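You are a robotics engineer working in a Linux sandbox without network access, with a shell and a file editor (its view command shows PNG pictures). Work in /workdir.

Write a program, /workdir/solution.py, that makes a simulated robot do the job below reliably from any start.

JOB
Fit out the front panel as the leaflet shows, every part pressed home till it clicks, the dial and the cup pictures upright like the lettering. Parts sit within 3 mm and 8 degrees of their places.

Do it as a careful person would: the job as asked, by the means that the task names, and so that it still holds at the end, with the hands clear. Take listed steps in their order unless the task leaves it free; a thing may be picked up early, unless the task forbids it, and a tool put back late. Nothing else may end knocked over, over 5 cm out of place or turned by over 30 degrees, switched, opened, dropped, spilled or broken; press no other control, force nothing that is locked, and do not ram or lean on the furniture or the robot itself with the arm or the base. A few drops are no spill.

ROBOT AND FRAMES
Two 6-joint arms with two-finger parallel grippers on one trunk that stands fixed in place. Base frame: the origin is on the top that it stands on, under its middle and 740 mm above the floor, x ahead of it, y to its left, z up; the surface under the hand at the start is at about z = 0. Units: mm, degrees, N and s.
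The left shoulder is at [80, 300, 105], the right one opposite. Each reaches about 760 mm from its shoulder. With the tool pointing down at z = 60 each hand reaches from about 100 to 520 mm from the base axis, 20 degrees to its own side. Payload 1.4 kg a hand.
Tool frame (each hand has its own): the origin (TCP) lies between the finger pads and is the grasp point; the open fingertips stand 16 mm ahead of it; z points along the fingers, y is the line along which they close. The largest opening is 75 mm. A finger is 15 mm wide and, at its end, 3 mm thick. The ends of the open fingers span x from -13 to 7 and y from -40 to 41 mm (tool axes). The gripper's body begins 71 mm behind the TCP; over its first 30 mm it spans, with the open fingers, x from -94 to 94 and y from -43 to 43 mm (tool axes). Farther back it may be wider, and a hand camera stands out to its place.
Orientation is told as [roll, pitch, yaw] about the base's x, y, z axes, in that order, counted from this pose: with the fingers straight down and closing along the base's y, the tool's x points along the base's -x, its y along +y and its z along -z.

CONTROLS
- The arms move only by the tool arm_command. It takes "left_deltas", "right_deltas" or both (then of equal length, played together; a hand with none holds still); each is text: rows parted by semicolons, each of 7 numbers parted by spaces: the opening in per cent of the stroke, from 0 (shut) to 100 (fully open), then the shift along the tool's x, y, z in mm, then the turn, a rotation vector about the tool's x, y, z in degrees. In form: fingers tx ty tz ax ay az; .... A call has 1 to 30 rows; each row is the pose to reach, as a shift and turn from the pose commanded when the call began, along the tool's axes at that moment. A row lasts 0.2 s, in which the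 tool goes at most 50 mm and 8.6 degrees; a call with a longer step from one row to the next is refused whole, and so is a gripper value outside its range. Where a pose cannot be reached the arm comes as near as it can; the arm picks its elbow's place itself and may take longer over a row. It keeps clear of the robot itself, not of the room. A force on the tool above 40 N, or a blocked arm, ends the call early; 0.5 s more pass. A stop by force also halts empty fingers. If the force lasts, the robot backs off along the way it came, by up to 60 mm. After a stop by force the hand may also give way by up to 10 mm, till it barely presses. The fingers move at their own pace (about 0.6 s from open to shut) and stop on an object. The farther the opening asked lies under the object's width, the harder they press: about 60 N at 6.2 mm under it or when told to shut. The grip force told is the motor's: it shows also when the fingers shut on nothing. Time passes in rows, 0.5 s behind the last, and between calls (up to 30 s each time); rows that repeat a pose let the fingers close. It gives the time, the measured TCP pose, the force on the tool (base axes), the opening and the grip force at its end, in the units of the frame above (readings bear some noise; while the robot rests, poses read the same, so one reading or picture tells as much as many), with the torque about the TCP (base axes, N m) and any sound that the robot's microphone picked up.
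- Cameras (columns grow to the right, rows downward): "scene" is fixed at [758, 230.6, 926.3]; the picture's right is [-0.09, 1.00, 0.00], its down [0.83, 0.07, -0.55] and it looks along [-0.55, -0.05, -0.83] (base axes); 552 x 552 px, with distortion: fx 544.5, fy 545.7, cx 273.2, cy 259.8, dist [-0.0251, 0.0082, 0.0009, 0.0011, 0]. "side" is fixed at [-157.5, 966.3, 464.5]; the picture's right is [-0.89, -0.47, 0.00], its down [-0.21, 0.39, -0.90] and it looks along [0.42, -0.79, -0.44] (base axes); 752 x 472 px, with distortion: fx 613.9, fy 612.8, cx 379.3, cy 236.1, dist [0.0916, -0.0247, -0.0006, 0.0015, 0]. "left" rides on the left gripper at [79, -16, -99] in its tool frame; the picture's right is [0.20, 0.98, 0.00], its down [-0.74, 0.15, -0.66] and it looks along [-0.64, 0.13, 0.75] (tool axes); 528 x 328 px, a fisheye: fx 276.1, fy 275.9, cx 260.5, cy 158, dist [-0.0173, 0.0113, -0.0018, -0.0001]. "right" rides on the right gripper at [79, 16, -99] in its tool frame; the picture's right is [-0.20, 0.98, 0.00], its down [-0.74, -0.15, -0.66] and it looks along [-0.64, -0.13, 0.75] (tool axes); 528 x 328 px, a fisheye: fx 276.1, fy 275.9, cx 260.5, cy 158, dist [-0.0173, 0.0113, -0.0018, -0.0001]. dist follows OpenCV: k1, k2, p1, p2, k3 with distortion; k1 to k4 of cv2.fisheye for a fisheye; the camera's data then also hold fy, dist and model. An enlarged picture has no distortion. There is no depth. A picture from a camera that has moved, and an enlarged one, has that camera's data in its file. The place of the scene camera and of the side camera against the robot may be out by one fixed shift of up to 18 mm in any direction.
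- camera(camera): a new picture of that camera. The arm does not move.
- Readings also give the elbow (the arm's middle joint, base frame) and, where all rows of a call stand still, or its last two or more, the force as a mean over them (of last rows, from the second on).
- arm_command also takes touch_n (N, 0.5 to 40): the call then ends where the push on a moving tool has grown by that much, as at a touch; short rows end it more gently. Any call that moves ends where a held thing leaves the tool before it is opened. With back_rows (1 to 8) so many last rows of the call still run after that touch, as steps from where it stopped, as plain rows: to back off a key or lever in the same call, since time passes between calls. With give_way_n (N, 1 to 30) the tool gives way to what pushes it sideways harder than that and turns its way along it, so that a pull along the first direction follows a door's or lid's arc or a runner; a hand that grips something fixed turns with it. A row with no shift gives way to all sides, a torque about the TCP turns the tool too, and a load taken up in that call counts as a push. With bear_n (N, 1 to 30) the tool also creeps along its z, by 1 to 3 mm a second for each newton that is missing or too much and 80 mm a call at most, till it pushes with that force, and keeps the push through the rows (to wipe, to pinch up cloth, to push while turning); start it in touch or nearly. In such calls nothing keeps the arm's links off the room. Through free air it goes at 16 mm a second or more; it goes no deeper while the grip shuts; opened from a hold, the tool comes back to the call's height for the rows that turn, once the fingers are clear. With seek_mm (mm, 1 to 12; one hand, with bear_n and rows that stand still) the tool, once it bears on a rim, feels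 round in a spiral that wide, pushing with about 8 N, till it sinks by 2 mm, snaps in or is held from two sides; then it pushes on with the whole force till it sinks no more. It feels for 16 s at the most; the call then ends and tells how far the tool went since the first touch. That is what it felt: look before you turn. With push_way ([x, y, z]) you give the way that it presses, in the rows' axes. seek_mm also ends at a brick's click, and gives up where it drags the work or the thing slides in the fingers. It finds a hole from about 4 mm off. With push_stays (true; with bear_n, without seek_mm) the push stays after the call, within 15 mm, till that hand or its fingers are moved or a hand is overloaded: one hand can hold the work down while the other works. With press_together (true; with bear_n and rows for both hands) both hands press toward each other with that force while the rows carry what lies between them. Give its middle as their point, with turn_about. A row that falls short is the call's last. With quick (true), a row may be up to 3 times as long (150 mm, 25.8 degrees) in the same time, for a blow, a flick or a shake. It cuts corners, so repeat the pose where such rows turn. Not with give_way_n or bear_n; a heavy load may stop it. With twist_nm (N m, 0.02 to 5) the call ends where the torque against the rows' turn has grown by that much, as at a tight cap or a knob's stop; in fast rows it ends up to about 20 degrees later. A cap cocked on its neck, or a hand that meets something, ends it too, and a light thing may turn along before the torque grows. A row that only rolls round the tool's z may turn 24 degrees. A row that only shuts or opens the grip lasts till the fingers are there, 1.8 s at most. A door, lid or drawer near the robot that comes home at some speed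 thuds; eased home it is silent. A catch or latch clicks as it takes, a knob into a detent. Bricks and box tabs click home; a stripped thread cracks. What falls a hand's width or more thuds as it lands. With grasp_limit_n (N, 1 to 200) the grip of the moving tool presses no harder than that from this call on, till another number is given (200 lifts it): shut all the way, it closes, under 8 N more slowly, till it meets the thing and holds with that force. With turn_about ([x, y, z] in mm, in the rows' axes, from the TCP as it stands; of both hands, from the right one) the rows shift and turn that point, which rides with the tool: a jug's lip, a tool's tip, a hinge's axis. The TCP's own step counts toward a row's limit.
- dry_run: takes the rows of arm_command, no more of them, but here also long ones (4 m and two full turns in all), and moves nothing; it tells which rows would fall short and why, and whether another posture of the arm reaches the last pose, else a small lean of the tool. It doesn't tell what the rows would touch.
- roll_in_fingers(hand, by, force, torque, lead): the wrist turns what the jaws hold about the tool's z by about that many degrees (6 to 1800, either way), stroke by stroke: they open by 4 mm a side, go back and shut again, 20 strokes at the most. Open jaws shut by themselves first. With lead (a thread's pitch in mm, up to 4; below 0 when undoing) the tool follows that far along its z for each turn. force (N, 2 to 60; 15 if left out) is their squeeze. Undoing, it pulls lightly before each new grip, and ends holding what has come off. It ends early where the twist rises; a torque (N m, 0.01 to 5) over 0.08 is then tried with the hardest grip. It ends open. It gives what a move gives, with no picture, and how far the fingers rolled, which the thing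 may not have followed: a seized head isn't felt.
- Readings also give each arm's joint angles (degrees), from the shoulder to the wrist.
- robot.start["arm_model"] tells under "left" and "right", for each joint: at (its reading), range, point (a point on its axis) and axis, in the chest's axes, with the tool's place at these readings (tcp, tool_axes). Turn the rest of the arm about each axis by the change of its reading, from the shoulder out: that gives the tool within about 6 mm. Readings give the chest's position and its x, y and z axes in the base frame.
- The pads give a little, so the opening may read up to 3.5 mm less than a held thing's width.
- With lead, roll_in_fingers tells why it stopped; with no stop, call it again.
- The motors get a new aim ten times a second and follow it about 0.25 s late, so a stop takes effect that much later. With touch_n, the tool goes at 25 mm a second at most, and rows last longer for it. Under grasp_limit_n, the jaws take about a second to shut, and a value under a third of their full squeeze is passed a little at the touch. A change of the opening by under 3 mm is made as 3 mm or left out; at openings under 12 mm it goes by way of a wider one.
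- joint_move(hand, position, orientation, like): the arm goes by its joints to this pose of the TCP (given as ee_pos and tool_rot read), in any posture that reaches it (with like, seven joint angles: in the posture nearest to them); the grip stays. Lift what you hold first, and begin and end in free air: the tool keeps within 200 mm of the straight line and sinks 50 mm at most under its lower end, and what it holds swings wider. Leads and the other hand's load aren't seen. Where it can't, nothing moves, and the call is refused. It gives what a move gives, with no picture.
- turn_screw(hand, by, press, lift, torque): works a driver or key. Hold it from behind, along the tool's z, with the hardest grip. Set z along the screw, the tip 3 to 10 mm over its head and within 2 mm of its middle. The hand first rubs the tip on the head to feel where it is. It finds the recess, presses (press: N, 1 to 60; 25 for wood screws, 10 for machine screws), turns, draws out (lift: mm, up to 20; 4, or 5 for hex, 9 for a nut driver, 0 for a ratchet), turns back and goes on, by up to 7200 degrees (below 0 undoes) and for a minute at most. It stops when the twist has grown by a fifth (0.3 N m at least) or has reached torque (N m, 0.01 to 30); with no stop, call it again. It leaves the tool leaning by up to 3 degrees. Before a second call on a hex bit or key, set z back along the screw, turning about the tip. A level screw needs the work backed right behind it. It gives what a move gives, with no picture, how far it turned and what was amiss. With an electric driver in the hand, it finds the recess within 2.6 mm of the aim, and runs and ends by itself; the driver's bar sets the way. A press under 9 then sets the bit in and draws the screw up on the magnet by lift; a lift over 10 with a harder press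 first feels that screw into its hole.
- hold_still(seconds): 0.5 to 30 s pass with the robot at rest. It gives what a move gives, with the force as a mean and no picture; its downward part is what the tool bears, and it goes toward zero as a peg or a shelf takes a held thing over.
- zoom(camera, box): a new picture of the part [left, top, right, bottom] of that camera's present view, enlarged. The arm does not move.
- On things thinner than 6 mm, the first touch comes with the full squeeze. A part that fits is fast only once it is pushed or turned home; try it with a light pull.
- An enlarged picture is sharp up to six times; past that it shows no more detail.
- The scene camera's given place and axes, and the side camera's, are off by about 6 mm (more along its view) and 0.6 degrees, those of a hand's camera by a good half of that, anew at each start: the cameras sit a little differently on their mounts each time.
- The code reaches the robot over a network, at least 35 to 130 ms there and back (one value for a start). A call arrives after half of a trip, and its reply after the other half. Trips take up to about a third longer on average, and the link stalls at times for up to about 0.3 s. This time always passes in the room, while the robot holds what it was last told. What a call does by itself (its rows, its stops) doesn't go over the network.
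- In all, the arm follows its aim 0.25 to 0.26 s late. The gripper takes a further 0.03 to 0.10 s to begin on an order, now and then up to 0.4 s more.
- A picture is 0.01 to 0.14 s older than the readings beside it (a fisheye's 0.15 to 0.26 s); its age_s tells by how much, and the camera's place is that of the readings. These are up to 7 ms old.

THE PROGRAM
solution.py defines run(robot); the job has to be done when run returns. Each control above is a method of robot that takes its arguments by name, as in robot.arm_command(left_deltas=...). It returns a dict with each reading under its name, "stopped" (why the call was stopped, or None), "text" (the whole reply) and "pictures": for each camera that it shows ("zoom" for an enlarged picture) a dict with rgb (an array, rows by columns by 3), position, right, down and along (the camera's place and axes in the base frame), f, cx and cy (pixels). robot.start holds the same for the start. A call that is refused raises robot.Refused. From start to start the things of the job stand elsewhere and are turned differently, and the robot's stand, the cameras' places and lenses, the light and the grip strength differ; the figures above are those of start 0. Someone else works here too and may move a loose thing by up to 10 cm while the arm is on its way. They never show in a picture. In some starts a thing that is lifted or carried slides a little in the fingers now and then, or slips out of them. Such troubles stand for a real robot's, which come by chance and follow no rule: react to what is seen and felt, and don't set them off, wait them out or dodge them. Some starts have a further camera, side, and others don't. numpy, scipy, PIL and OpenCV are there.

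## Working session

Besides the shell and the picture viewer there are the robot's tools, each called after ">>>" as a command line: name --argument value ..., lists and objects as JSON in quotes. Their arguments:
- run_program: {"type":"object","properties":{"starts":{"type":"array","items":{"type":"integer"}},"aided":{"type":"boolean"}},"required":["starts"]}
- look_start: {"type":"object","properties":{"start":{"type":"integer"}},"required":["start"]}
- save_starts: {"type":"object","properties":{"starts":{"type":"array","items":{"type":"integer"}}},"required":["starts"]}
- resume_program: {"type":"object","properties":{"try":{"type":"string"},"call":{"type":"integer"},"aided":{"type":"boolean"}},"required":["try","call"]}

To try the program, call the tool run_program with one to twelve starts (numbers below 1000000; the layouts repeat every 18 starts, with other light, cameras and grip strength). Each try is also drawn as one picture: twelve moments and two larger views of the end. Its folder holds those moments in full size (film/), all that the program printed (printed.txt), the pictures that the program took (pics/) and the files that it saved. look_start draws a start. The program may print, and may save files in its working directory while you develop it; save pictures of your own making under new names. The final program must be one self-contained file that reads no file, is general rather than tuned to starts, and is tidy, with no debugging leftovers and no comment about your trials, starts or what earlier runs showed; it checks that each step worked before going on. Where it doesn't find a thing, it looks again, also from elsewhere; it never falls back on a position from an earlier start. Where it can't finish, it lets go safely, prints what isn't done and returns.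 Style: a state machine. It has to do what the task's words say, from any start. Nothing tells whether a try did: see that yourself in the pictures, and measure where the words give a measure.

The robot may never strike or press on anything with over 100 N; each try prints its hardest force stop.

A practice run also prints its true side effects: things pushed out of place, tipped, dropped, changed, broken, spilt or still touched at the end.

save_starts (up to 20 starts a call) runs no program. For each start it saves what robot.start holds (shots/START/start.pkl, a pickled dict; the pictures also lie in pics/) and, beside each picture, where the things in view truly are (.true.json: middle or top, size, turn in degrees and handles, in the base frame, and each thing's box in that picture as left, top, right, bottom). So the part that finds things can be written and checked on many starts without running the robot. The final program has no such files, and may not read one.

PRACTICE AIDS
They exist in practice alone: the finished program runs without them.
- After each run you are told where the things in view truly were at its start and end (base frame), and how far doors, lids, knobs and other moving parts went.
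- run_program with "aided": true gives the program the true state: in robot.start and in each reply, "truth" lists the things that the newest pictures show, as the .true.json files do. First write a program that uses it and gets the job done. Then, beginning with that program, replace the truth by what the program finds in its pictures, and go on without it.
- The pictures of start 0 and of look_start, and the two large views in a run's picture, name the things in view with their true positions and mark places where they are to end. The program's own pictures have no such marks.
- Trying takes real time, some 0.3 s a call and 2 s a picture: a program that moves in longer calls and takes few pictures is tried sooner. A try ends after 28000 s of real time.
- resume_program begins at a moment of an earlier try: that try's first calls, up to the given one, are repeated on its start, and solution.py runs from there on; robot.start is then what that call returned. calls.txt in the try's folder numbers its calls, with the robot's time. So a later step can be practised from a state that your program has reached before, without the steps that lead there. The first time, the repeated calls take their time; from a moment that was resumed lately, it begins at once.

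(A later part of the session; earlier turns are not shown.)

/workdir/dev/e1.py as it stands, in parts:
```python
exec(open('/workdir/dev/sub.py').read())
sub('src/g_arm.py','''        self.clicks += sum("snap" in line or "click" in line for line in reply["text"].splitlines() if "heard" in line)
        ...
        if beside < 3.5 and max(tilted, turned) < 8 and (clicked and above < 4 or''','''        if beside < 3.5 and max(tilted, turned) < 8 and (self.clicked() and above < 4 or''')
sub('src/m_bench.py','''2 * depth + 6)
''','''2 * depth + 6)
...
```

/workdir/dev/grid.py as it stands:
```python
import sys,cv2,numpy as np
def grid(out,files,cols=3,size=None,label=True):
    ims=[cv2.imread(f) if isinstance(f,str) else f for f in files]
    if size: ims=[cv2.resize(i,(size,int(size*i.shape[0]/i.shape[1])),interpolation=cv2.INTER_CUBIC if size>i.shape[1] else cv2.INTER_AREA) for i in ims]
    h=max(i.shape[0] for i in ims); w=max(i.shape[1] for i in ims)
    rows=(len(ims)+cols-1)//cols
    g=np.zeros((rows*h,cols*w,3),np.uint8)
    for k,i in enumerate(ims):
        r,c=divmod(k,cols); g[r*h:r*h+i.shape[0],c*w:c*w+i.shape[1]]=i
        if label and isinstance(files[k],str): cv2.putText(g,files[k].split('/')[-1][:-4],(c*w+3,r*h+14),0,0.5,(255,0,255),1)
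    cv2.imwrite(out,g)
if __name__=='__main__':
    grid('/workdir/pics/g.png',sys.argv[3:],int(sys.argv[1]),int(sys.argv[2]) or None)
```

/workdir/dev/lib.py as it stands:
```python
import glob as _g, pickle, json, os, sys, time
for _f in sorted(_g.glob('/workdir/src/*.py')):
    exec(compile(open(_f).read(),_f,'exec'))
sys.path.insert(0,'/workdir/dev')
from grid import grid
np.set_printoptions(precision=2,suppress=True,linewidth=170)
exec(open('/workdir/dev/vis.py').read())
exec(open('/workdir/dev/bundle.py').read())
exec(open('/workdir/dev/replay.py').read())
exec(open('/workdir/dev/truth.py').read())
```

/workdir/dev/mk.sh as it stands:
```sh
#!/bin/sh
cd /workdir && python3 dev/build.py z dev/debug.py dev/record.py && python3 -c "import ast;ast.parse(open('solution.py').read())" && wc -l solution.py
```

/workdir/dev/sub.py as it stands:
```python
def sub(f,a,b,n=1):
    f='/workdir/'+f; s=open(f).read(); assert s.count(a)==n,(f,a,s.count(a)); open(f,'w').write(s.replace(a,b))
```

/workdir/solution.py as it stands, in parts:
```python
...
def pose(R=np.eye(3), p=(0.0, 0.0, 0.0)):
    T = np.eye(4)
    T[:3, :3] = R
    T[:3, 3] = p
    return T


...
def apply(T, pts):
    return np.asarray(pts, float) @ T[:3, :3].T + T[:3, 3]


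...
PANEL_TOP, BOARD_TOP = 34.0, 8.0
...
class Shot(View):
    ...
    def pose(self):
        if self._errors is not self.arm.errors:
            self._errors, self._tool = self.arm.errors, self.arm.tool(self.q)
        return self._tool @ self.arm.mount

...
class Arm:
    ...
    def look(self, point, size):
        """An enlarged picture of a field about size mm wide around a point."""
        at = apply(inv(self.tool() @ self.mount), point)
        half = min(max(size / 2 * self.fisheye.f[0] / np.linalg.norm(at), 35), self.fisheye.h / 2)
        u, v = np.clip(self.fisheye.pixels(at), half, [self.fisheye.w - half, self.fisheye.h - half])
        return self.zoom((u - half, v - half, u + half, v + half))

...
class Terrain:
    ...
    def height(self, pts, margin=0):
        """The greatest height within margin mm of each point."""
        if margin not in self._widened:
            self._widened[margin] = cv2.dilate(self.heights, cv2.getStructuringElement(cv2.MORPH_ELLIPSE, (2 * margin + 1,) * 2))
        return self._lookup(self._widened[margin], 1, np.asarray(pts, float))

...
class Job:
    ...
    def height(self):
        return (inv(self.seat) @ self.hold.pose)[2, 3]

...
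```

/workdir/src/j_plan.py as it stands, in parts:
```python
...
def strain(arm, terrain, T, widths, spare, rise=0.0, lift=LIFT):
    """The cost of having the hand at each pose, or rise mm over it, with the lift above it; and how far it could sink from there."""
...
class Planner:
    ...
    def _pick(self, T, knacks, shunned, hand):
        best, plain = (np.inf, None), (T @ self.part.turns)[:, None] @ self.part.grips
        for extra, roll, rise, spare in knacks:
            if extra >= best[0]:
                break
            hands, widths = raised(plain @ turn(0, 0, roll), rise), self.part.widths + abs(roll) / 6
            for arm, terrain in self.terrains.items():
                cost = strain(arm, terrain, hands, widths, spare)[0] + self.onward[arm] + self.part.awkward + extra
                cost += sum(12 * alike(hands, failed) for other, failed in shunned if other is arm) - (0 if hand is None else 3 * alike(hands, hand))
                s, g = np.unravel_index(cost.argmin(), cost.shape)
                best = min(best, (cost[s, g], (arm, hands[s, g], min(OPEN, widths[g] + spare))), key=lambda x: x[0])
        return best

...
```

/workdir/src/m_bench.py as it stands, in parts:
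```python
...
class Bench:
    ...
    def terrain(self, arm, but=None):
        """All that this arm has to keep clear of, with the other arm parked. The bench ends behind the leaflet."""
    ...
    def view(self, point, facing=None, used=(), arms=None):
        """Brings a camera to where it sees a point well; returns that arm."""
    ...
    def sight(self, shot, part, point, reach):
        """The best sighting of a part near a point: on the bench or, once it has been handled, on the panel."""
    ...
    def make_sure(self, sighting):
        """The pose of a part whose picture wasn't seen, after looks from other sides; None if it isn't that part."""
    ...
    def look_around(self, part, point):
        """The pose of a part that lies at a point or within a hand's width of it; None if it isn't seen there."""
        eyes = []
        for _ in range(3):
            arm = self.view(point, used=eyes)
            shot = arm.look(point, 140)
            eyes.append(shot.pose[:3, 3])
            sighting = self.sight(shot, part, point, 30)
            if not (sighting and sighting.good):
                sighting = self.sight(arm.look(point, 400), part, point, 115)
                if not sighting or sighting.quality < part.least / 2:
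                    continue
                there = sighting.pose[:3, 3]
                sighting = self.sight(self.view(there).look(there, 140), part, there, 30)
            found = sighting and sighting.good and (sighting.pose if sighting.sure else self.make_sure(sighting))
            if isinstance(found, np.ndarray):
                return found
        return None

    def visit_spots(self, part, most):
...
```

```bash
cd /workdir && dev/lg 024_start45 "." 143 185 | grep -v "settle\|height\|press" | cut -c1-150 | head -30; echo; dev/lg 024_start45 "." 327 345 | cut -c1-150 | head -14; dev/lg 024_start45 "knob" 0 700 | cut -c1-150 | head; echo; dev/lg 024_start46 "." 122 135 | cut -c1-150 | head -12;  dev/lg 024_start46 "." 494 610 | cut -c1-150 | head -32
```

```text
143 sight white cap [295.6 222.8 10. ] s0.77 a0.90 q0.58 sh1.0 [292.7 221.2 10.4] up [0. -1. 0.] flat True v40
143 == next_part t 330.50
143 == approach white cap t 330.50
143 pick right tilt 49.63 y 0.00 [282. 216.6 22.9] open 36.00
147 again None v41
147 == seek white cap right t 354.70
151 sight white cap [292.7 221.2 10.4] s0.94 a1.00 q0.67 sh1.0 [293.3 220. 9.5] up [0. -1. 0.] flat True v42
153 sight white cap [293.3 220. 9.5] s0.76 a0.85 q0.55 sh1.0 [294.1 219.8 9.7] up [0. -1. 0.] flat True v43
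153 == approach white cap right t 362.90
153 pick right tilt 37.79 y 0.00 [286. 216.2 24.4] open 36.00
157 again None v44
157 pick right tilt 37.79 y 0.00 [286. 216.2 24.4] open 36.00
157 == grasp white cap right t 387.60
163 hold True s0.72 a0.56 q0.32 sh1.0 w 21.10 off [1. -0.2 -3.2 0.3 -0.1 0.1] at [1.8 -0.2 13.6] v45
163 == carry white cap right t 396.20
163 plan stop tilt 37.17 [193.8 -502.9 20.8] rel 0.00
165 == look_down white cap right t 405.00
166 hold True s0.92 a0.99 q0.70 sh0.9 w 21.10 off [0. 0. 0. 0. 0. 0.] at [0. -0.4 19.4] v46
166 bare True
166 == carry white cap right t 405.00
166 plan seat tilt 39.19 [193.9 11.9 57.8] rel 0.00
168 == align white cap right t 416.80
169 measure p0.96/260 s0.92 a0.97 q0.68 sh0.9 foot [3.5 1.1 23.7] rot [-0.9 -0.7 -1.2] at [-0.1 -0.5 19.4] cal [-1.2 1.3 1.9] v47
174 measure p0.95/284 s0.93 a0.98 q0.70 sh0.9 foot [-1.2 -0.8 11.7] rot [0.1 0.2 0.3] at [0. -0.5 19.4] cal [-0.7 0.8 2.1] v48
176 measure p0.95/286 s0.93 a0.99 q0.70 sh0.9 foot [-1.2 -0.8 11.7] rot [0.1 0.4 0.1] at [-0. -0.5 19.5] cal [-0.4 0.8 2.1] v49
176 == insert white cap right t 427.10
181 measure p0.94/284 s0.90 a0.99 q0.68 sh0.9 foot [-0.1 -0.6 1.2] rot [0.3 0.2 0.2] at [0. -0.5 19.4] cal [-0.4 0.6 1.9] v50
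185 == check white cap right t 440.10

327 measure p0.99/285 cal [0.6 0.7 1.4] v81
327 seated s0.85 a0.91 q0.65 sh0.9 [0.1 0.6 0.3 1. ] [-0.1 0.1 0.6] clicks 1 v82
327 == next_part blue cap left t 695.10
327 == approach red cap left t 695.10
327 pick left tilt 21.43 y 0.00 [431.2 69.7 23. ] open 34.00
329 sight red cap [435.5 69.1 6.5] s0.78 a0.97 q0.59 sh1.0 [433.4 70.2 8.4] up [0. 0. -1.] flat True v83
329 again None v84
329 == seek red cap left t 707.30
331 sight red cap [435.5 69.1 6.5] s0.80 a0.95 q0.60 sh1.0 [433.6 69.6 7.9] up [-0. -0. -1.] flat True v85
333 sight red cap [433.6 69.6 7.9] s0.85 a0.90 q0.63 sh1.0 [436.6 69. 6.8] up [1. -0. -0.] flat True v86
338 sight red cap [436.6 69. 6.8] s0.79 a0.90 q0.53 sh1.0 [437.7 68. 6.1] up [1. -0. -0.] flat True v87
343 sight red cap [437.7 68. 6.1] s0.87 a0.90 q0.65 sh1.0 [435.8 70.1 6.4] up [1. -0. -0.] flat True v88
343 == approach red cap left t 759.20
343 pick left tilt 21.50 y 0.00 [431.5 70.7 23. ] open 34.00
76 sight water knob [160. 236. 14.] s0.04 a0.25 q0.01 sh1.0 [97.4 242.1 25.5] up [1. 0. 0.] flat False v1
79 sight water knob [346. -396. 14.] s0.77 a0.87 q0.59 sh1.0 [364. -402.9 12.6] up [0. 0. 1.] flat True v2
79 sight steam knob [160. 236. 14.] s0.04 a0.25 q0.01 sh1.0 [97.4 242.1 25.5] up [1. 0. 0.] flat False v3
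81 sight steam knob [348. -116. 14.] s0.05 a0.17 q0.01 sh1.0 [319.2 -107.2 24.9] up [1. -0. 0.] flat False v4
83 sight steam knob [346. -160. 14.] s0.09 a0.18 q0.01 sh0.9 [323.1 -105.4 18. ] up [0. 0. 1.] flat False v5
87 sight steam knob [674. 108. 14.] s0.13 a0.68 q0.08 sh1.0 [751.7 -38.6 21.6] up [0.4 -0. 0.9] flat False v6
89 sight steam knob [406. 0. 14.] s0.02 a0.08 q0.00 sh0.6 [341.9 -8.4 25.3] up [1. -0. -0.] flat False v7
91 sight steam knob [416. 78. 14.] s0.07 a0.11 q0.01 sh0.6 [446.1 18.5 25.7] up [1. -0. 0.] flat False v8
95 sight steam knob [-174. -412. 14.] s0.36 a0.52 q0.16 sh1.0 [-215.9 -416.7 30.1] up [1. 0. -0.1] flat False v9
99 sight steam knob [674. 194. 14.] s0.17 a0.64 q0.09 sh1.0 [697.7 105.1 21.3] up [1. 0. -0.] flat True v10

122 sight white cap [325.9 241.1 16.5] s0.40 a1.00 q0.32 sh1.0 [331.7 261.5 9.9] up [-0. -1. 0.] flat True v25
122 == next_part t 248.20
122 == approach white cap t 248.20
122 pick left tilt 1.54 y 0.01 [305.2 236.6 26.9] open 36.00
124 sight white cap [303.7 236.2 9.9] s0.40 a1.00 q0.32 sh1.0 [327.1 251.2 16.5] up [-0. -0. -1.] flat True v26
124 again None v27
124 == seek white cap left t 262.70
126 sight white cap [303.7 236.2 9.9] s0.40 a1.00 q0.32 sh1.0 [327.3 252.5 16.5] up [0. -0. -1.] flat True v28
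128 sight white cap [327.3 252.5 16.5] s0.41 a1.00 q0.32 sh1.0 [333.5 262.4 8.5] up [0. -0. -1.] flat True v29
131 sight white cap [333.5 262.4 8.5] s0.38 a1.00 q0.30 sh1.0 [338.6 253.5 16.5] up [0. 0. -1.] flat True v30
133 sight white cap [338.6 253.5 16.5] s0.51 a1.00 q0.37 sh1.0 [335.3 262.8 16.5] up [0. -0. -1.] flat True v31
135 sight white cap [303.7 236.2 9.9] s0.50 a1.00 q0.37 sh1.0 [331.7 258.6 16.5] up [-0. 0. -1.] flat True v32
494 measure p0.79/167 cal [1.1 1.7 -0.2] v93
494 seated s0.79 a0.95 q0.69 sh0.8 [0.7 -1.5 1.4 0. ] [-0.6 0.4 -1.5] clicks 1 v94
494 == next_part gauge right t 913.20
494 == approach orange lens right t 913.20
494 pick right tilt 21.18 y 0.09 [440.4 -78.8 21.6] open 29.50
496 again [440. -67.6 8.2] moved [-1. 2.2 2.9 0.1 0. 0.1] v95
496 pick right tilt 45.07 y 0.18 [444. -82.9 22.9] open 34.00
498 again [441.7 -70.3 4.2] moved [1.7 -2.7 -4.1 -0. -0. 1. ] v96
498 pick right tilt 21.13 y 0.09 [441.2 -79.3 20.4] open 29.50
500 again [439. -65.9 8.2] moved [-2.7 4.5 4.1 -0. -0. -0.6] v97
500 pick right tilt 45.06 y 0.18 [443. -81.1 22.9] open 34.00
500 == approach orange lens right t 934.70
500 pick right tilt 45.06 y 0.18 [443. -81.1 22.9] open 34.00
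502 again [441.3 -68.9 3.2] moved [2.3 -3. -5. -0. -0. 0.8] v98
502 pick None
502 == seek orange lens right t 944.10
504 sight orange lens [441.3 -68.9 3.2] s0.83 a0.93 q0.62 sh1.0 [442.1 -72.3 8.4] up [1. 0. 0.2] flat True v99
504 == approach orange lens right t 947.00
504 pick right tilt 45.06 y 0.18 [446. -87.6 21.1] open 34.00
506 again [440.2 -72.3 6.7] moved [-1.9 0. -1.8 -0. -0. 0.1] v100
506 pick right tilt 31.99 y -0.26 [446.2 -87.8 20.6] open 31.50
508 again [441.3 -68.4 6.5] moved [1.1 3.9 -0.2 -0. 0. -0.5] v101
508 pick right tilt 31.98 y -0.26 [447.2 -84. 20.4] open 31.50
508 == grasp orange lens right t 960.60
511 settle [0.4 1.2 3.5 -0.6 -0.4 -0.1]
515 settle [-0.8 0.4 -0.9 -0.6 -0.3 -0. ]
518 hold True s0.88 a0.95 q0.63 sh1.0 w 15.40 off [1.6 -0.1 0.3 0.3 -0.2 -0.4] at [9.1 -0.1 21.8] v102
518 == carry orange lens right t 976.80
518 plan seat tilt 51.15 [212. -124. 51.8] rel 0.00
519 == align orange lens right t 983.80
520 measure p0.75/295 s0.66 a0.71 q0.36 sh1.0 foot [1.2 1.1 42.3] rot [1.9 5.4 -0. ] at [9.4 -0.2 22.5] cal [-0.4 0.2 -0.1] v103
525 settle [-0.1 0.2 -1.4 -0.4 0.3 -0.6]
```

```bash
cd /workdir && dev/lg 024_start46 "white|again|==" 100 190 | cut -c1-130 | head -40; python3 dev/grid.py 4 300 runs/024_start46/v02[2-9].jpg runs/024_start46/v03[0-3].jpg
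```

```text
103 sight white cap [380. -76. 26.] s0.21 a1.00 q0.16 sh1.0 [383.7 -49.7 16.4] up [0. -0. -1.] flat True v15
105 sight white cap [383.7 -49.7 16.4] s0.15 a1.00 q0.11 sh1.0 [384.4 -52.5 16.5] up [0. -0. -1.] flat True v16
105 sight white cap [382. -30. 26.] s0.51 a1.00 q0.37 sh1.0 [416. -15. 16.6] up [-0. 0. -1.] flat True v17
106 sight white cap [402. -212. 26.] s0.44 a1.00 q0.32 sh1.0 [416.9 -239.3 16.5] up [0. -0. -1.] flat True v18
108 sight white cap [410. 50. 14.] s0.50 a1.00 q0.37 sh1.0 [419. 37.5 16.6] up [-0. -0. -1.] flat True v19
110 sight white cap [130. 370. 14.] s0.02 a0.06 q0.00 sh1.0 [92.1 385.7 15. ] up [1. -0. 0.] flat False v20
113 sight white cap [540. -506. 26.] s0.25 a0.13 q0.03 sh1.0 [568.6 -502.5 12.8] up [-0.1 0. 1. ] flat False v21
116 sight white cap [296. 242. 14.] s0.96 a1.00 q0.69 sh1.0 [303.7 236.2 9.9] up [-0. 1. 0.] flat True v22
118 sight white cap [303.7 236.2 9.9] s0.21 a1.00 q0.17 sh1.0 [327.9 236. 16.5] up [-0. -0. -1.] flat True v23
120 sight white cap [303.7 236.2 9.9] s0.39 a0.98 q0.30 sh1.0 [325.9 241.1 16.5] up [-0. 0. -1.] flat True v24
122 sight white cap [325.9 241.1 16.5] s0.40 a1.00 q0.32 sh1.0 [331.7 261.5 9.9] up [-0. -1. 0.] flat True v25
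122 == next_part t 248.20
122 == approach white cap t 248.20
124 sight white cap [303.7 236.2 9.9] s0.40 a1.00 q0.32 sh1.0 [327.1 251.2 16.5] up [-0. -0. -1.] flat True v26
124 again None v27
124 == seek white cap left t 262.70
126 sight white cap [303.7 236.2 9.9] s0.40 a1.00 q0.32 sh1.0 [327.3 252.5 16.5] up [0. -0. -1.] flat True v28
128 sight white cap [327.3 252.5 16.5] s0.41 a1.00 q0.32 sh1.0 [333.5 262.4 8.5] up [0. -0. -1.] flat True v29
131 sight white cap [333.5 262.4 8.5] s0.38 a1.00 q0.30 sh1.0 [338.6 253.5 16.5] up [0. 0. -1.] flat True v30
133 sight white cap [338.6 253.5 16.5] s0.51 a1.00 q0.37 sh1.0 [335.3 262.8 16.5] up [0. -0. -1.] flat True v31
135 sight white cap [303.7 236.2 9.9] s0.50 a1.00 q0.37 sh1.0 [331.7 258.6 16.5] up [-0. 0. -1.] flat True v32
137 sight white cap [331.7 258.6 16.5] s0.45 a1.00 q0.35 sh1.0 [331.5 261.2 8.5] up [-0. 0. -1.] flat True v33
139 sight white cap [331.5 261.2 8.5] s0.40 a1.00 q0.32 sh1.0 [328.5 246.7 16.5] up [-0. -0. -1.] flat True v34
141 sight white cap [328.5 246.7 16.5] s0.40 a1.00 q0.31 sh1.0 [336.1 244.1 16.5] up [0. -0. -1.] flat True v35
143 sight white cap [303.7 236.2 9.9] s0.47 a1.00 q0.37 sh1.0 [333.8 241.6 16.5] up [0. 0. -1.] flat True v36
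145 sight white cap [333.8 241.6 16.5] s0.39 a1.00 q0.30 sh1.0 [328. 264.1 16.5] up [-0. 0. -1.] flat True v37
147 sight white cap [328. 264.1 16.5] s0.41 a1.00 q0.33 sh1.0 [334.5 261.7 8.5] up [-0. 0. -1.] flat True v38
150 sight white cap [334.5 261.7 8.5] s0.38 a1.00 q0.30 sh1.0 [338.4 253.3 16.5] up [0. 0. -1.] flat True v39
```

View /workdir/pics/g.png

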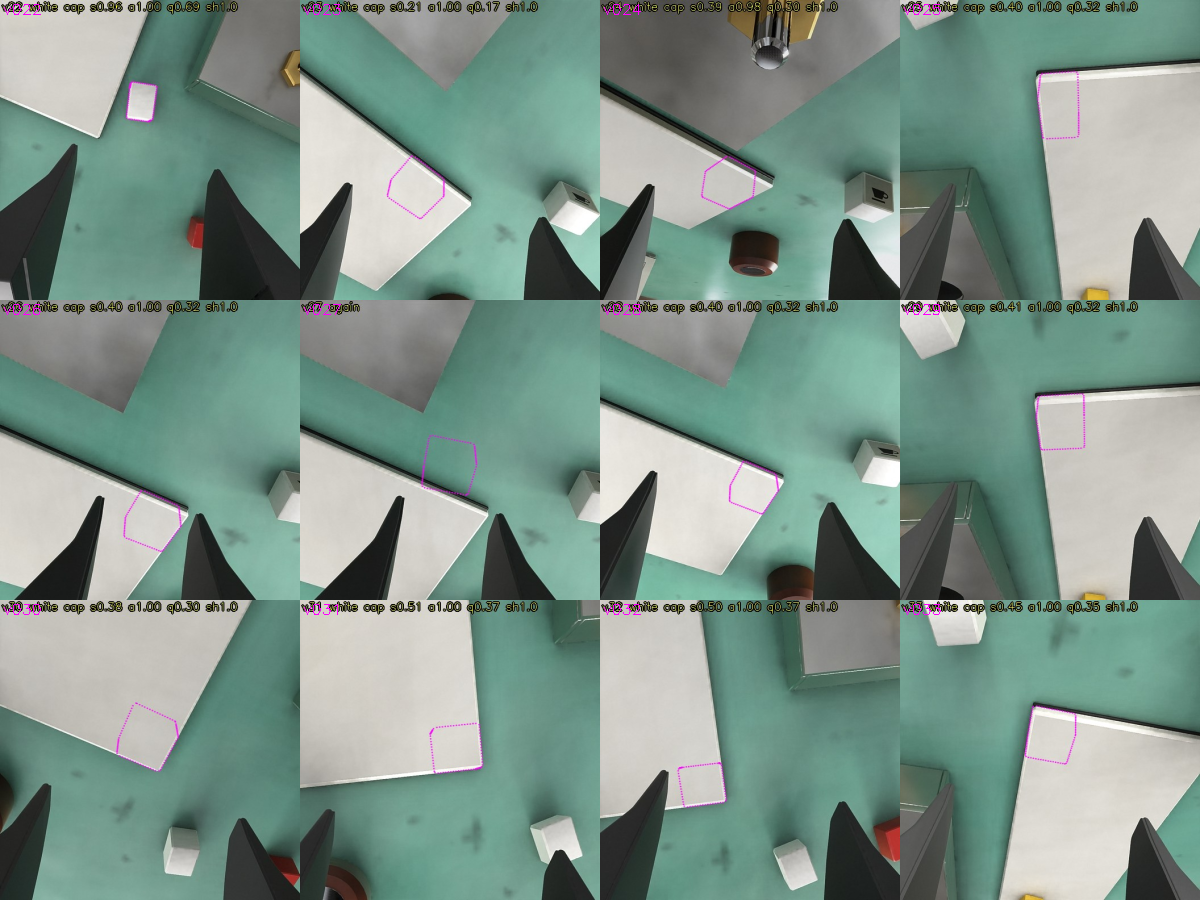

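```bash
cd /workdir; python3 - <<'E'
exec(open('dev/sub.py').read())
f='src/m_bench.py'
sub(f,'''            if not (sighting and sighting.good):
                sighting = self.sight(arm.look(point, 400), part, point, 115)
                if not sighting or sighting.quality < part.least / 2:
                    continue
                there = sighting.pose[:3, 3]
                sighting = self.sight(self.view(there).look(there, 140), part, there, 30)
            found = sighting and sighting.good and (sighting.pose if sighting.sure else self.make_sure(sighting))
            if isinstance(found, np.ndarray):
                return found
        return None
''','''            if not (sighting and sighting.good and (sighting.readable or sighting.quality > part.least_blank)):
                wide = self.sight(arm.look(point, 400), part, point, 115)
                if wide and wide.quality > (sighting.quality if sighting and sighting.good else part.least / 2):
                    there = wide.pose[:3, 3]
                    sighting = self.sight(self.view(there).look(there, 140), part, there, 30)
            if sighting and sighting.good:
                found = sighting.pose if sighting.sure else self.make_sure(sighting)
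                if found is not None:
                    return found
        return None
''')
f='src/j_plan.py'
sub(f,'''        best, plain = (np.inf, None), (T @ self.part.turns)[:, None] @ self.part.grips
''','''        """A part that seems sunk into what it lies on shows that the hand is so much higher than it is thought to be."""
        best, plain, pts = (np.inf, None), (T @ self.part.turns)[:, None] @ self.part.grips, apply(T, self.part.shape.verts)
''')
sub(f,'''                cost = strain(arm, terrain, hands, widths, spare)[0] + self.onward''','''                sunk = np.clip(min(terrain.height(pts).min(), BOARD_TOP) - pts[:, 2].min(), 0, 6)
                cost = strain(arm, terrain, hands, widths, spare, sunk)[0] + self.onward''')
E
dev/mk.sh && cp solution.py runs/025_solution.py
```

```text
2583 solution.py
```

>>> run_program --starts '[46,47,49,50,52,53]'

```text
start 46: the program ran to its end; ended at 960 s after 527 calls; force stops 0; side effects: none; picture: runs/025_start46/film.png
truly, at the start (base frame, mm): front panel middle [234.0, -10.0, 27.0], turned -88.0 degrees; white button cap middle [306.0, 236.0, 10.0], turned 107.0 degrees; yellow button cap middle [359.0, 61.0, 17.0], turned 74.0 degrees; green button cap middle [474.0, 58.0, 9.0], turned 125.0 degrees; blue button cap middle [116.0, 171.0, 9.0], turned -177.0 degrees; red button cap middle [220.0, 302.0, 9.0], turned -165.0 degrees; panel gauge middle [439.0, -203.0, 23.0], turned -136.0 degrees; green pilot lens middle [472.0, -1.0, 8.0], turned 124.0 degrees; orange pilot lens middle [442.0, -69.0, 8.0], turned 44.0 degrees; mains rocker middle [335.0, -312.0, 13.0], turned 97.0 degrees; walnut knob middle [409.0, 331.0, 14.0], turned 166.0 degrees; walnut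 knob middle [231.0, -309.0, 14.0], turned 90.0 degrees; kitting board middle [377.0, 147.0, 4.0], turned -88.0 degrees; kitting board middle [380.0, -126.0, 15.0], turned -90.0 degrees; leaflet middle [622.0, 85.0, 133.0], turned -90.0 degrees; brass union nut middle [584.0, -530.0, 12.0], turned -15.0 degrees
truly, at the end (base frame, mm): front panel middle [233.0, -10.0, 27.0], turned -88.0 degrees; white button cap middle [231.0, 56.0, 43.0], turned -88.0 degrees; yellow button cap middle [232.0, 25.0, 43.0], turned -88.0 degrees; green button cap middle [233.0, -5.0, 43.0], turned -88.0 degrees; blue button cap middle [234.0, -36.0, 43.0], turned -88.0 degrees; red button cap middle [235.0, -67.0, 43.0], turned -88.0 degrees; panel gauge middle [229.0, 114.0, 28.0], turned -88.0 degrees; green pilot lens middle [259.0, -110.0, 31.0], turned -57.0 degrees; orange pilot lens middle [215.0, -111.0, 31.0], turned 145.0 degrees; mains rocker middle [238.0, -152.0, 31.0], turned -88.0 degrees; walnut knob middle [227.0, 179.0, 54.0], turned 84.0 degrees; walnut knob middle [239.0, -200.0, 54.0], turned 4.0 degrees
All parts are fitted.
calls 527 real 1176 cpu 111 mem 427 began 13:35

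start 47: the program ran to its end; ended at 916 s after 521 calls; force stops 0; side effects: none; picture: runs/025_start47/film.png
truly, at the start (base frame, mm): front panel middle [215.0, -18.0, 27.0], turned -94.0 degrees; white button cap middle [384.0, 400.0, 9.0], turned -51.0 degrees; yellow button cap middle [378.0, 40.0, 17.0], turned -38.0 degrees; green button cap middle [287.0, 304.0, 9.0], turned 93.0 degrees; blue button cap middle [111.0, 115.0, 9.0], turned 26.0 degrees; red button cap middle [435.0, 125.0, 17.0], turned 7.0 degrees; panel gauge middle [449.0, -218.0, 24.0], turned -70.0 degrees; green pilot lens middle [198.0, -321.0, 8.0], turned -105.0 degrees; orange pilot lens middle [315.0, -279.0, 8.0], turned -98.0 degrees; mains rocker middle [414.0, -99.0, 21.0], turned -147.0 degrees; walnut knob middle [161.0, 322.0, 14.0], turned -154.0 degrees; walnut knob middle [265.0, -419.0, 14.0], turned -118.0 degrees; kitting board middle [403.0, 155.0, 4.0], turned -90.0 degrees; kitting board middle [388.0, -119.0, 15.0], turned -88.0 degrees; brass union nut middle [584.0, -497.0, 12.0], turned -91.0 degrees; leaflet middle [613.0, 64.0, 133.0], turned -81.0 degrees
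truly, at the end (base frame, mm): front panel middle [214.0, -18.0, 27.0], turned -94.0 degrees; white button cap middle [218.0, 49.0, 43.0], turned -94.0 degrees; yellow button cap middle [216.0, 18.0, 43.0], turned -94.0 degrees; green button cap middle [214.0, -13.0, 43.0], turned -94.0 degrees; blue button cap middle [212.0, -44.0, 43.0], turned -94.0 degrees; red button cap middle [209.0, -75.0, 43.0], turned -95.0 degrees; panel gauge middle [223.0, 106.0, 28.0], turned -94.0 degrees; green pilot lens middle [228.0, -119.0, 31.0], turned -91.0 degrees; orange pilot lens middle [184.0, -116.0, 31.0], turned -165.0 degrees; mains rocker middle [203.0, -160.0, 31.0], turned -94.0 degrees; walnut knob middle [227.0, 171.0, 54.0], turned -160.0 degrees; walnut knob middle [200.0, -208.0, 54.0], turned -115.0 degrees
All parts are fitted.
calls 521 real 1163 cpu 100 mem 442 began 13:35

start 49: the program ran to its end; ended at 872 s after 512 calls; force stops 0; side effects: none; picture: runs/025_start49/film.png
truly, at the start (base frame, mm): front panel middle [238.0, 109.0, 27.0], turned -81.0 degrees; white button cap middle [293.0, 401.0, 9.0], turned -13.0 degrees; yellow button cap middle [467.0, 249.0, 12.0], turned -18.0 degrees; green button cap middle [513.0, 103.0, 9.0], turned 70.0 degrees; blue button cap middle [246.0, 383.0, 9.0], turned 112.0 degrees; red button cap middle [358.0, 253.0, 17.0], turned -24.0 degrees; panel gauge middle [441.0, -106.0, 26.0], turned -33.0 degrees; green pilot lens middle [209.0, -158.0, 8.0], turned -91.0 degrees; orange pilot lens middle [165.0, -198.0, 8.0], turned -143.0 degrees; mains rocker middle [496.0, 4.0, 13.0], turned -66.0 degrees; walnut knob middle [368.0, 482.0, 14.0], turned 47.0 degrees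; walnut knob middle [357.0, -196.0, 14.0], turned -156.0 degrees; kitting board middle [405.0, 255.0, 4.0], turned -90.0 degrees; brass union nut middle [584.0, -397.0, 12.0], turned -91.0 degrees; brass union nut middle [621.0, -397.0, 12.0], turned 162.0 degrees; parts bin middle [640.0, -430.0, 30.0], turned -90.0 degrees
truly, at the end (base frame, mm): front panel middle [238.0, 109.0, 27.0], turned -81.0 degrees; white button cap middle [227.0, 175.0, 43.0], turned -81.0 degrees; yellow button cap middle [232.0, 145.0, 43.0], turned -81.0 degrees; green button cap middle [237.0, 114.0, 43.0], turned -81.0 degrees; blue button cap middle [242.0, 83.0, 43.0], turned -81.0 degrees; red button cap middle [247.0, 53.0, 43.0], turned -81.0 degrees; panel gauge middle [218.0, 233.0, 28.0], turned -82.0 degrees; green pilot lens middle [275.0, 14.0, 31.0], turned -57.0 degrees; orange pilot lens middle [231.0, 7.0, 31.0], turned -61.0 degrees; mains rocker middle [260.0, -31.0, 31.0], turned -81.0 degrees; walnut knob middle [208.0, 297.0, 54.0], turned -43.0 degrees; walnut knob middle [267.0, -79.0, 54.0], turned -120.0 degrees
All parts are fitted.
calls 512 real 1108 cpu 88 mem 440 began 13:36

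start 50: the program ran to its end; ended at 780 s after 455 calls; force stops 0; side effects: none; picture: runs/025_start50/film.png
truly, at the start (base frame, mm): front panel middle [217.0, -26.0, 27.0], turned -84.0 degrees; white button cap middle [501.0, 164.0, 9.0], turned -25.0 degrees; yellow button cap middle [270.0, 258.0, 9.0], turned 171.0 degrees; green button cap middle [438.0, 219.0, 17.0], turned 20.0 degrees; blue button cap middle [394.0, 163.0, 17.0], turned -66.0 degrees; red button cap middle [374.0, 275.0, 17.0], turned 85.0 degrees; panel gauge middle [366.0, -133.0, 26.0], turned 159.0 degrees; green pilot lens middle [479.0, -214.0, 8.0], turned -6.0 degrees; orange pilot lens middle [502.0, -140.0, 8.0], turned 29.0 degrees; mains rocker middle [500.0, -287.0, 13.0], turned -50.0 degrees; walnut knob middle [211.0, 325.0, 14.0], turned -163.0 degrees; walnut knob middle [197.0, -372.0, 14.0], turned 109.0 degrees; kitting board middle [405.0, 155.0, 4.0], turned -90.0 degrees; kitting board middle [381.0, -124.0, 15.0], turned -82.0 degrees; brass union nut middle [584.0, -497.0, 12.0], turned -91.0 degrees; brass union nut middle [584.0, -530.0, 12.0], turned -15.0 degrees
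truly, at the end (base frame, mm): front panel middle [216.0, -27.0, 27.0], turned -84.0 degrees; white button cap middle [209.0, 40.0, 43.0], turned -84.0 degrees; yellow button cap middle [212.0, 9.0, 43.0], turned -83.0 degrees; green button cap middle [216.0, -22.0, 43.0], turned -84.0 degrees; blue button cap middle [219.0, -52.0, 43.0], turned -84.0 degrees; red button cap middle [222.0, -83.0, 43.0], turned -84.0 degrees; panel gauge middle [202.0, 98.0, 28.0], turned -84.0 degrees; green pilot lens middle [249.0, -123.0, 31.0], turned -26.0 degrees; orange pilot lens middle [205.0, -128.0, 31.0], turned 132.0 degrees; mains rocker middle [232.0, -168.0, 31.0], turned -84.0 degrees; walnut knob middle [195.0, 162.0, 54.0], turned 115.0 degrees; walnut knob middle [237.0, -215.0, 54.0], turned 76.0 degrees
All parts are fitted.
calls 455 real 1010 cpu 71 mem 343 began 13:47

start 52: the program ran to its end; ended at 889 s after 481 calls; force stops 0; side effects: none; picture: runs/025_start52/film.png
truly, at the start (base frame, mm): front panel middle [192.0, 117.0, 27.0], turned -93.0 degrees; white button cap middle [320.0, 345.0, 15.0], turned -127.0 degrees; yellow button cap middle [445.0, 194.0, 17.0], turned -112.0 degrees; green button cap middle [213.0, 415.0, 9.0], turned 8.0 degrees; blue button cap middle [314.0, 11.0, 9.0], turned -82.0 degrees; red button cap middle [375.0, 101.0, 17.0], turned -3.0 degrees; panel gauge middle [255.0, -197.0, 18.0], turned -151.0 degrees; green pilot lens middle [346.0, 301.0, 16.0], turned -74.0 degrees; orange pilot lens middle [357.0, -14.0, 16.0], turned -178.0 degrees; mains rocker middle [112.0, -144.0, 13.0], turned 144.0 degrees; walnut knob middle [290.0, 424.0, 14.0], turned 3.0 degrees; walnut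 knob middle [359.0, -267.0, 14.0], turned -156.0 degrees; kitting board middle [391.0, 226.0, 4.0], turned -79.0 degrees; brass union nut middle [584.0, -397.0, 12.0], turned -91.0 degrees; kitting board middle [406.0, -59.0, 15.0], turned -85.0 degrees; brass union nut middle [621.0, -397.0, 12.0], turned 162.0 degrees
truly, at the end (base frame, mm): front panel middle [192.0, 117.0, 27.0], turned -92.0 degrees; white button cap middle [195.0, 184.0, 43.0], turned -93.0 degrees; yellow button cap middle [194.0, 153.0, 43.0], turned -93.0 degrees; green button cap middle [192.0, 122.0, 43.0], turned -93.0 degrees; blue button cap middle [191.0, 91.0, 43.0], turned -93.0 degrees; red button cap middle [190.0, 60.0, 43.0], turned -93.0 degrees; panel gauge middle [198.0, 242.0, 28.0], turned -92.0 degrees; green pilot lens middle [210.0, 16.0, 31.0], turned 57.0 degrees; orange pilot lens middle [166.0, 18.0, 31.0], turned -18.0 degrees; mains rocker middle [186.0, -25.0, 31.0], turned -92.0 degrees; walnut knob middle [200.0, 307.0, 54.0], turned -37.0 degrees; walnut knob middle [184.0, -73.0, 54.0], turned 145.0 degrees
All parts are fitted.
calls 481 real 1108 cpu 105 mem 339 began 13:35

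start 53: the program ran to its end; ended at 992 s after 552 calls; force stops 0; side effects: none; picture: runs/025_start53/film.png
truly, at the start (base frame, mm): front panel middle [201.0, 34.0, 27.0], turned -98.0 degrees; white button cap middle [513.0, 379.0, 9.0], turned -97.0 degrees; yellow button cap middle [427.0, 200.0, 17.0], turned 161.0 degrees; green button cap middle [323.0, -2.0, 9.0], turned 167.0 degrees; blue button cap middle [234.0, 332.0, 9.0], turned 176.0 degrees; red button cap middle [488.0, 59.0, 9.0], turned -139.0 degrees; panel gauge middle [539.0, -205.0, 18.0], turned -176.0 degrees; green pilot lens middle [202.0, -233.0, 8.0], turned -78.0 degrees; orange pilot lens middle [464.0, -60.0, 12.0], turned 3.0 degrees; mains rocker middle [400.0, -221.0, 21.0], turned -11.0 degrees; walnut knob middle [230.0, 404.0, 14.0], turned -6.0 degrees; walnut knob middle [248.0, -349.0, 14.0], turned -118.0 degrees; kitting board middle [428.0, 216.0, 4.0], turned -93.0 degrees; kitting board middle [405.0, -105.0, 15.0], turned -90.0 degrees; brass union nut middle [584.0, -480.0, 12.0], turned -15.0 degrees; brass union nut middle [584.0, -513.0, 12.0], turned 131.0 degrees
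truly, at the end (base frame, mm): front panel middle [201.0, 34.0, 27.0], turned -98.0 degrees; white button cap middle [210.0, 101.0, 43.0], turned -98.0 degrees; yellow button cap middle [206.0, 70.0, 43.0], turned -98.0 degrees; green button cap middle [201.0, 39.0, 43.0], turned -98.0 degrees; blue button cap middle [197.0, 9.0, 43.0], turned -98.0 degrees; red button cap middle [193.0, -22.0, 43.0], turned -98.0 degrees; panel gauge middle [218.0, 158.0, 28.0], turned -97.0 degrees; green pilot lens middle [209.0, -68.0, 31.0], turned -63.0 degrees; orange pilot lens middle [165.0, -62.0, 31.0], turned -54.0 degrees; mains rocker middle [181.0, -106.0, 31.0], turned -97.0 degrees; walnut knob middle [227.0, 223.0, 54.0], turned -97.0 degrees; walnut knob middle [174.0, -154.0, 54.0], turned -150.0 degrees
All parts are fitted.
calls 552 real 1167 cpu 106 mem 445 began 13:46
```

```bash
cd /workdir && dev/odd 025; python3 dev/ins_table.py 025 | tail -5
```

```text
== 025_start46
== 025_start47
== 025_start49
== 025_start50
== 025_start52
== 025_start53
025_start52 359 green  tilt +45 bear  132 rel 5.3 h 18.3 3.3 2.8 ['4', '3.7']  -> check
025_start52 411 rocker tilt -50 bear    5 rel 0.0 h 16.8 5.4 3.7 ['15', '15.8'] snap -> check
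025_start53 359 orange tilt +38 bear   71 rel 4.5 h 12.2 3.8 ['4', '4.7']  -> check
025_start53 411 green  tilt +36 bear   54 rel 3.1 h 13.5 4.0 ['4', '5.1']  -> check
025_start53 470 rocker tilt  +7 bear  177 rel 3.9 h 12.3 4.0 ['4', '7.7']  -> check
```

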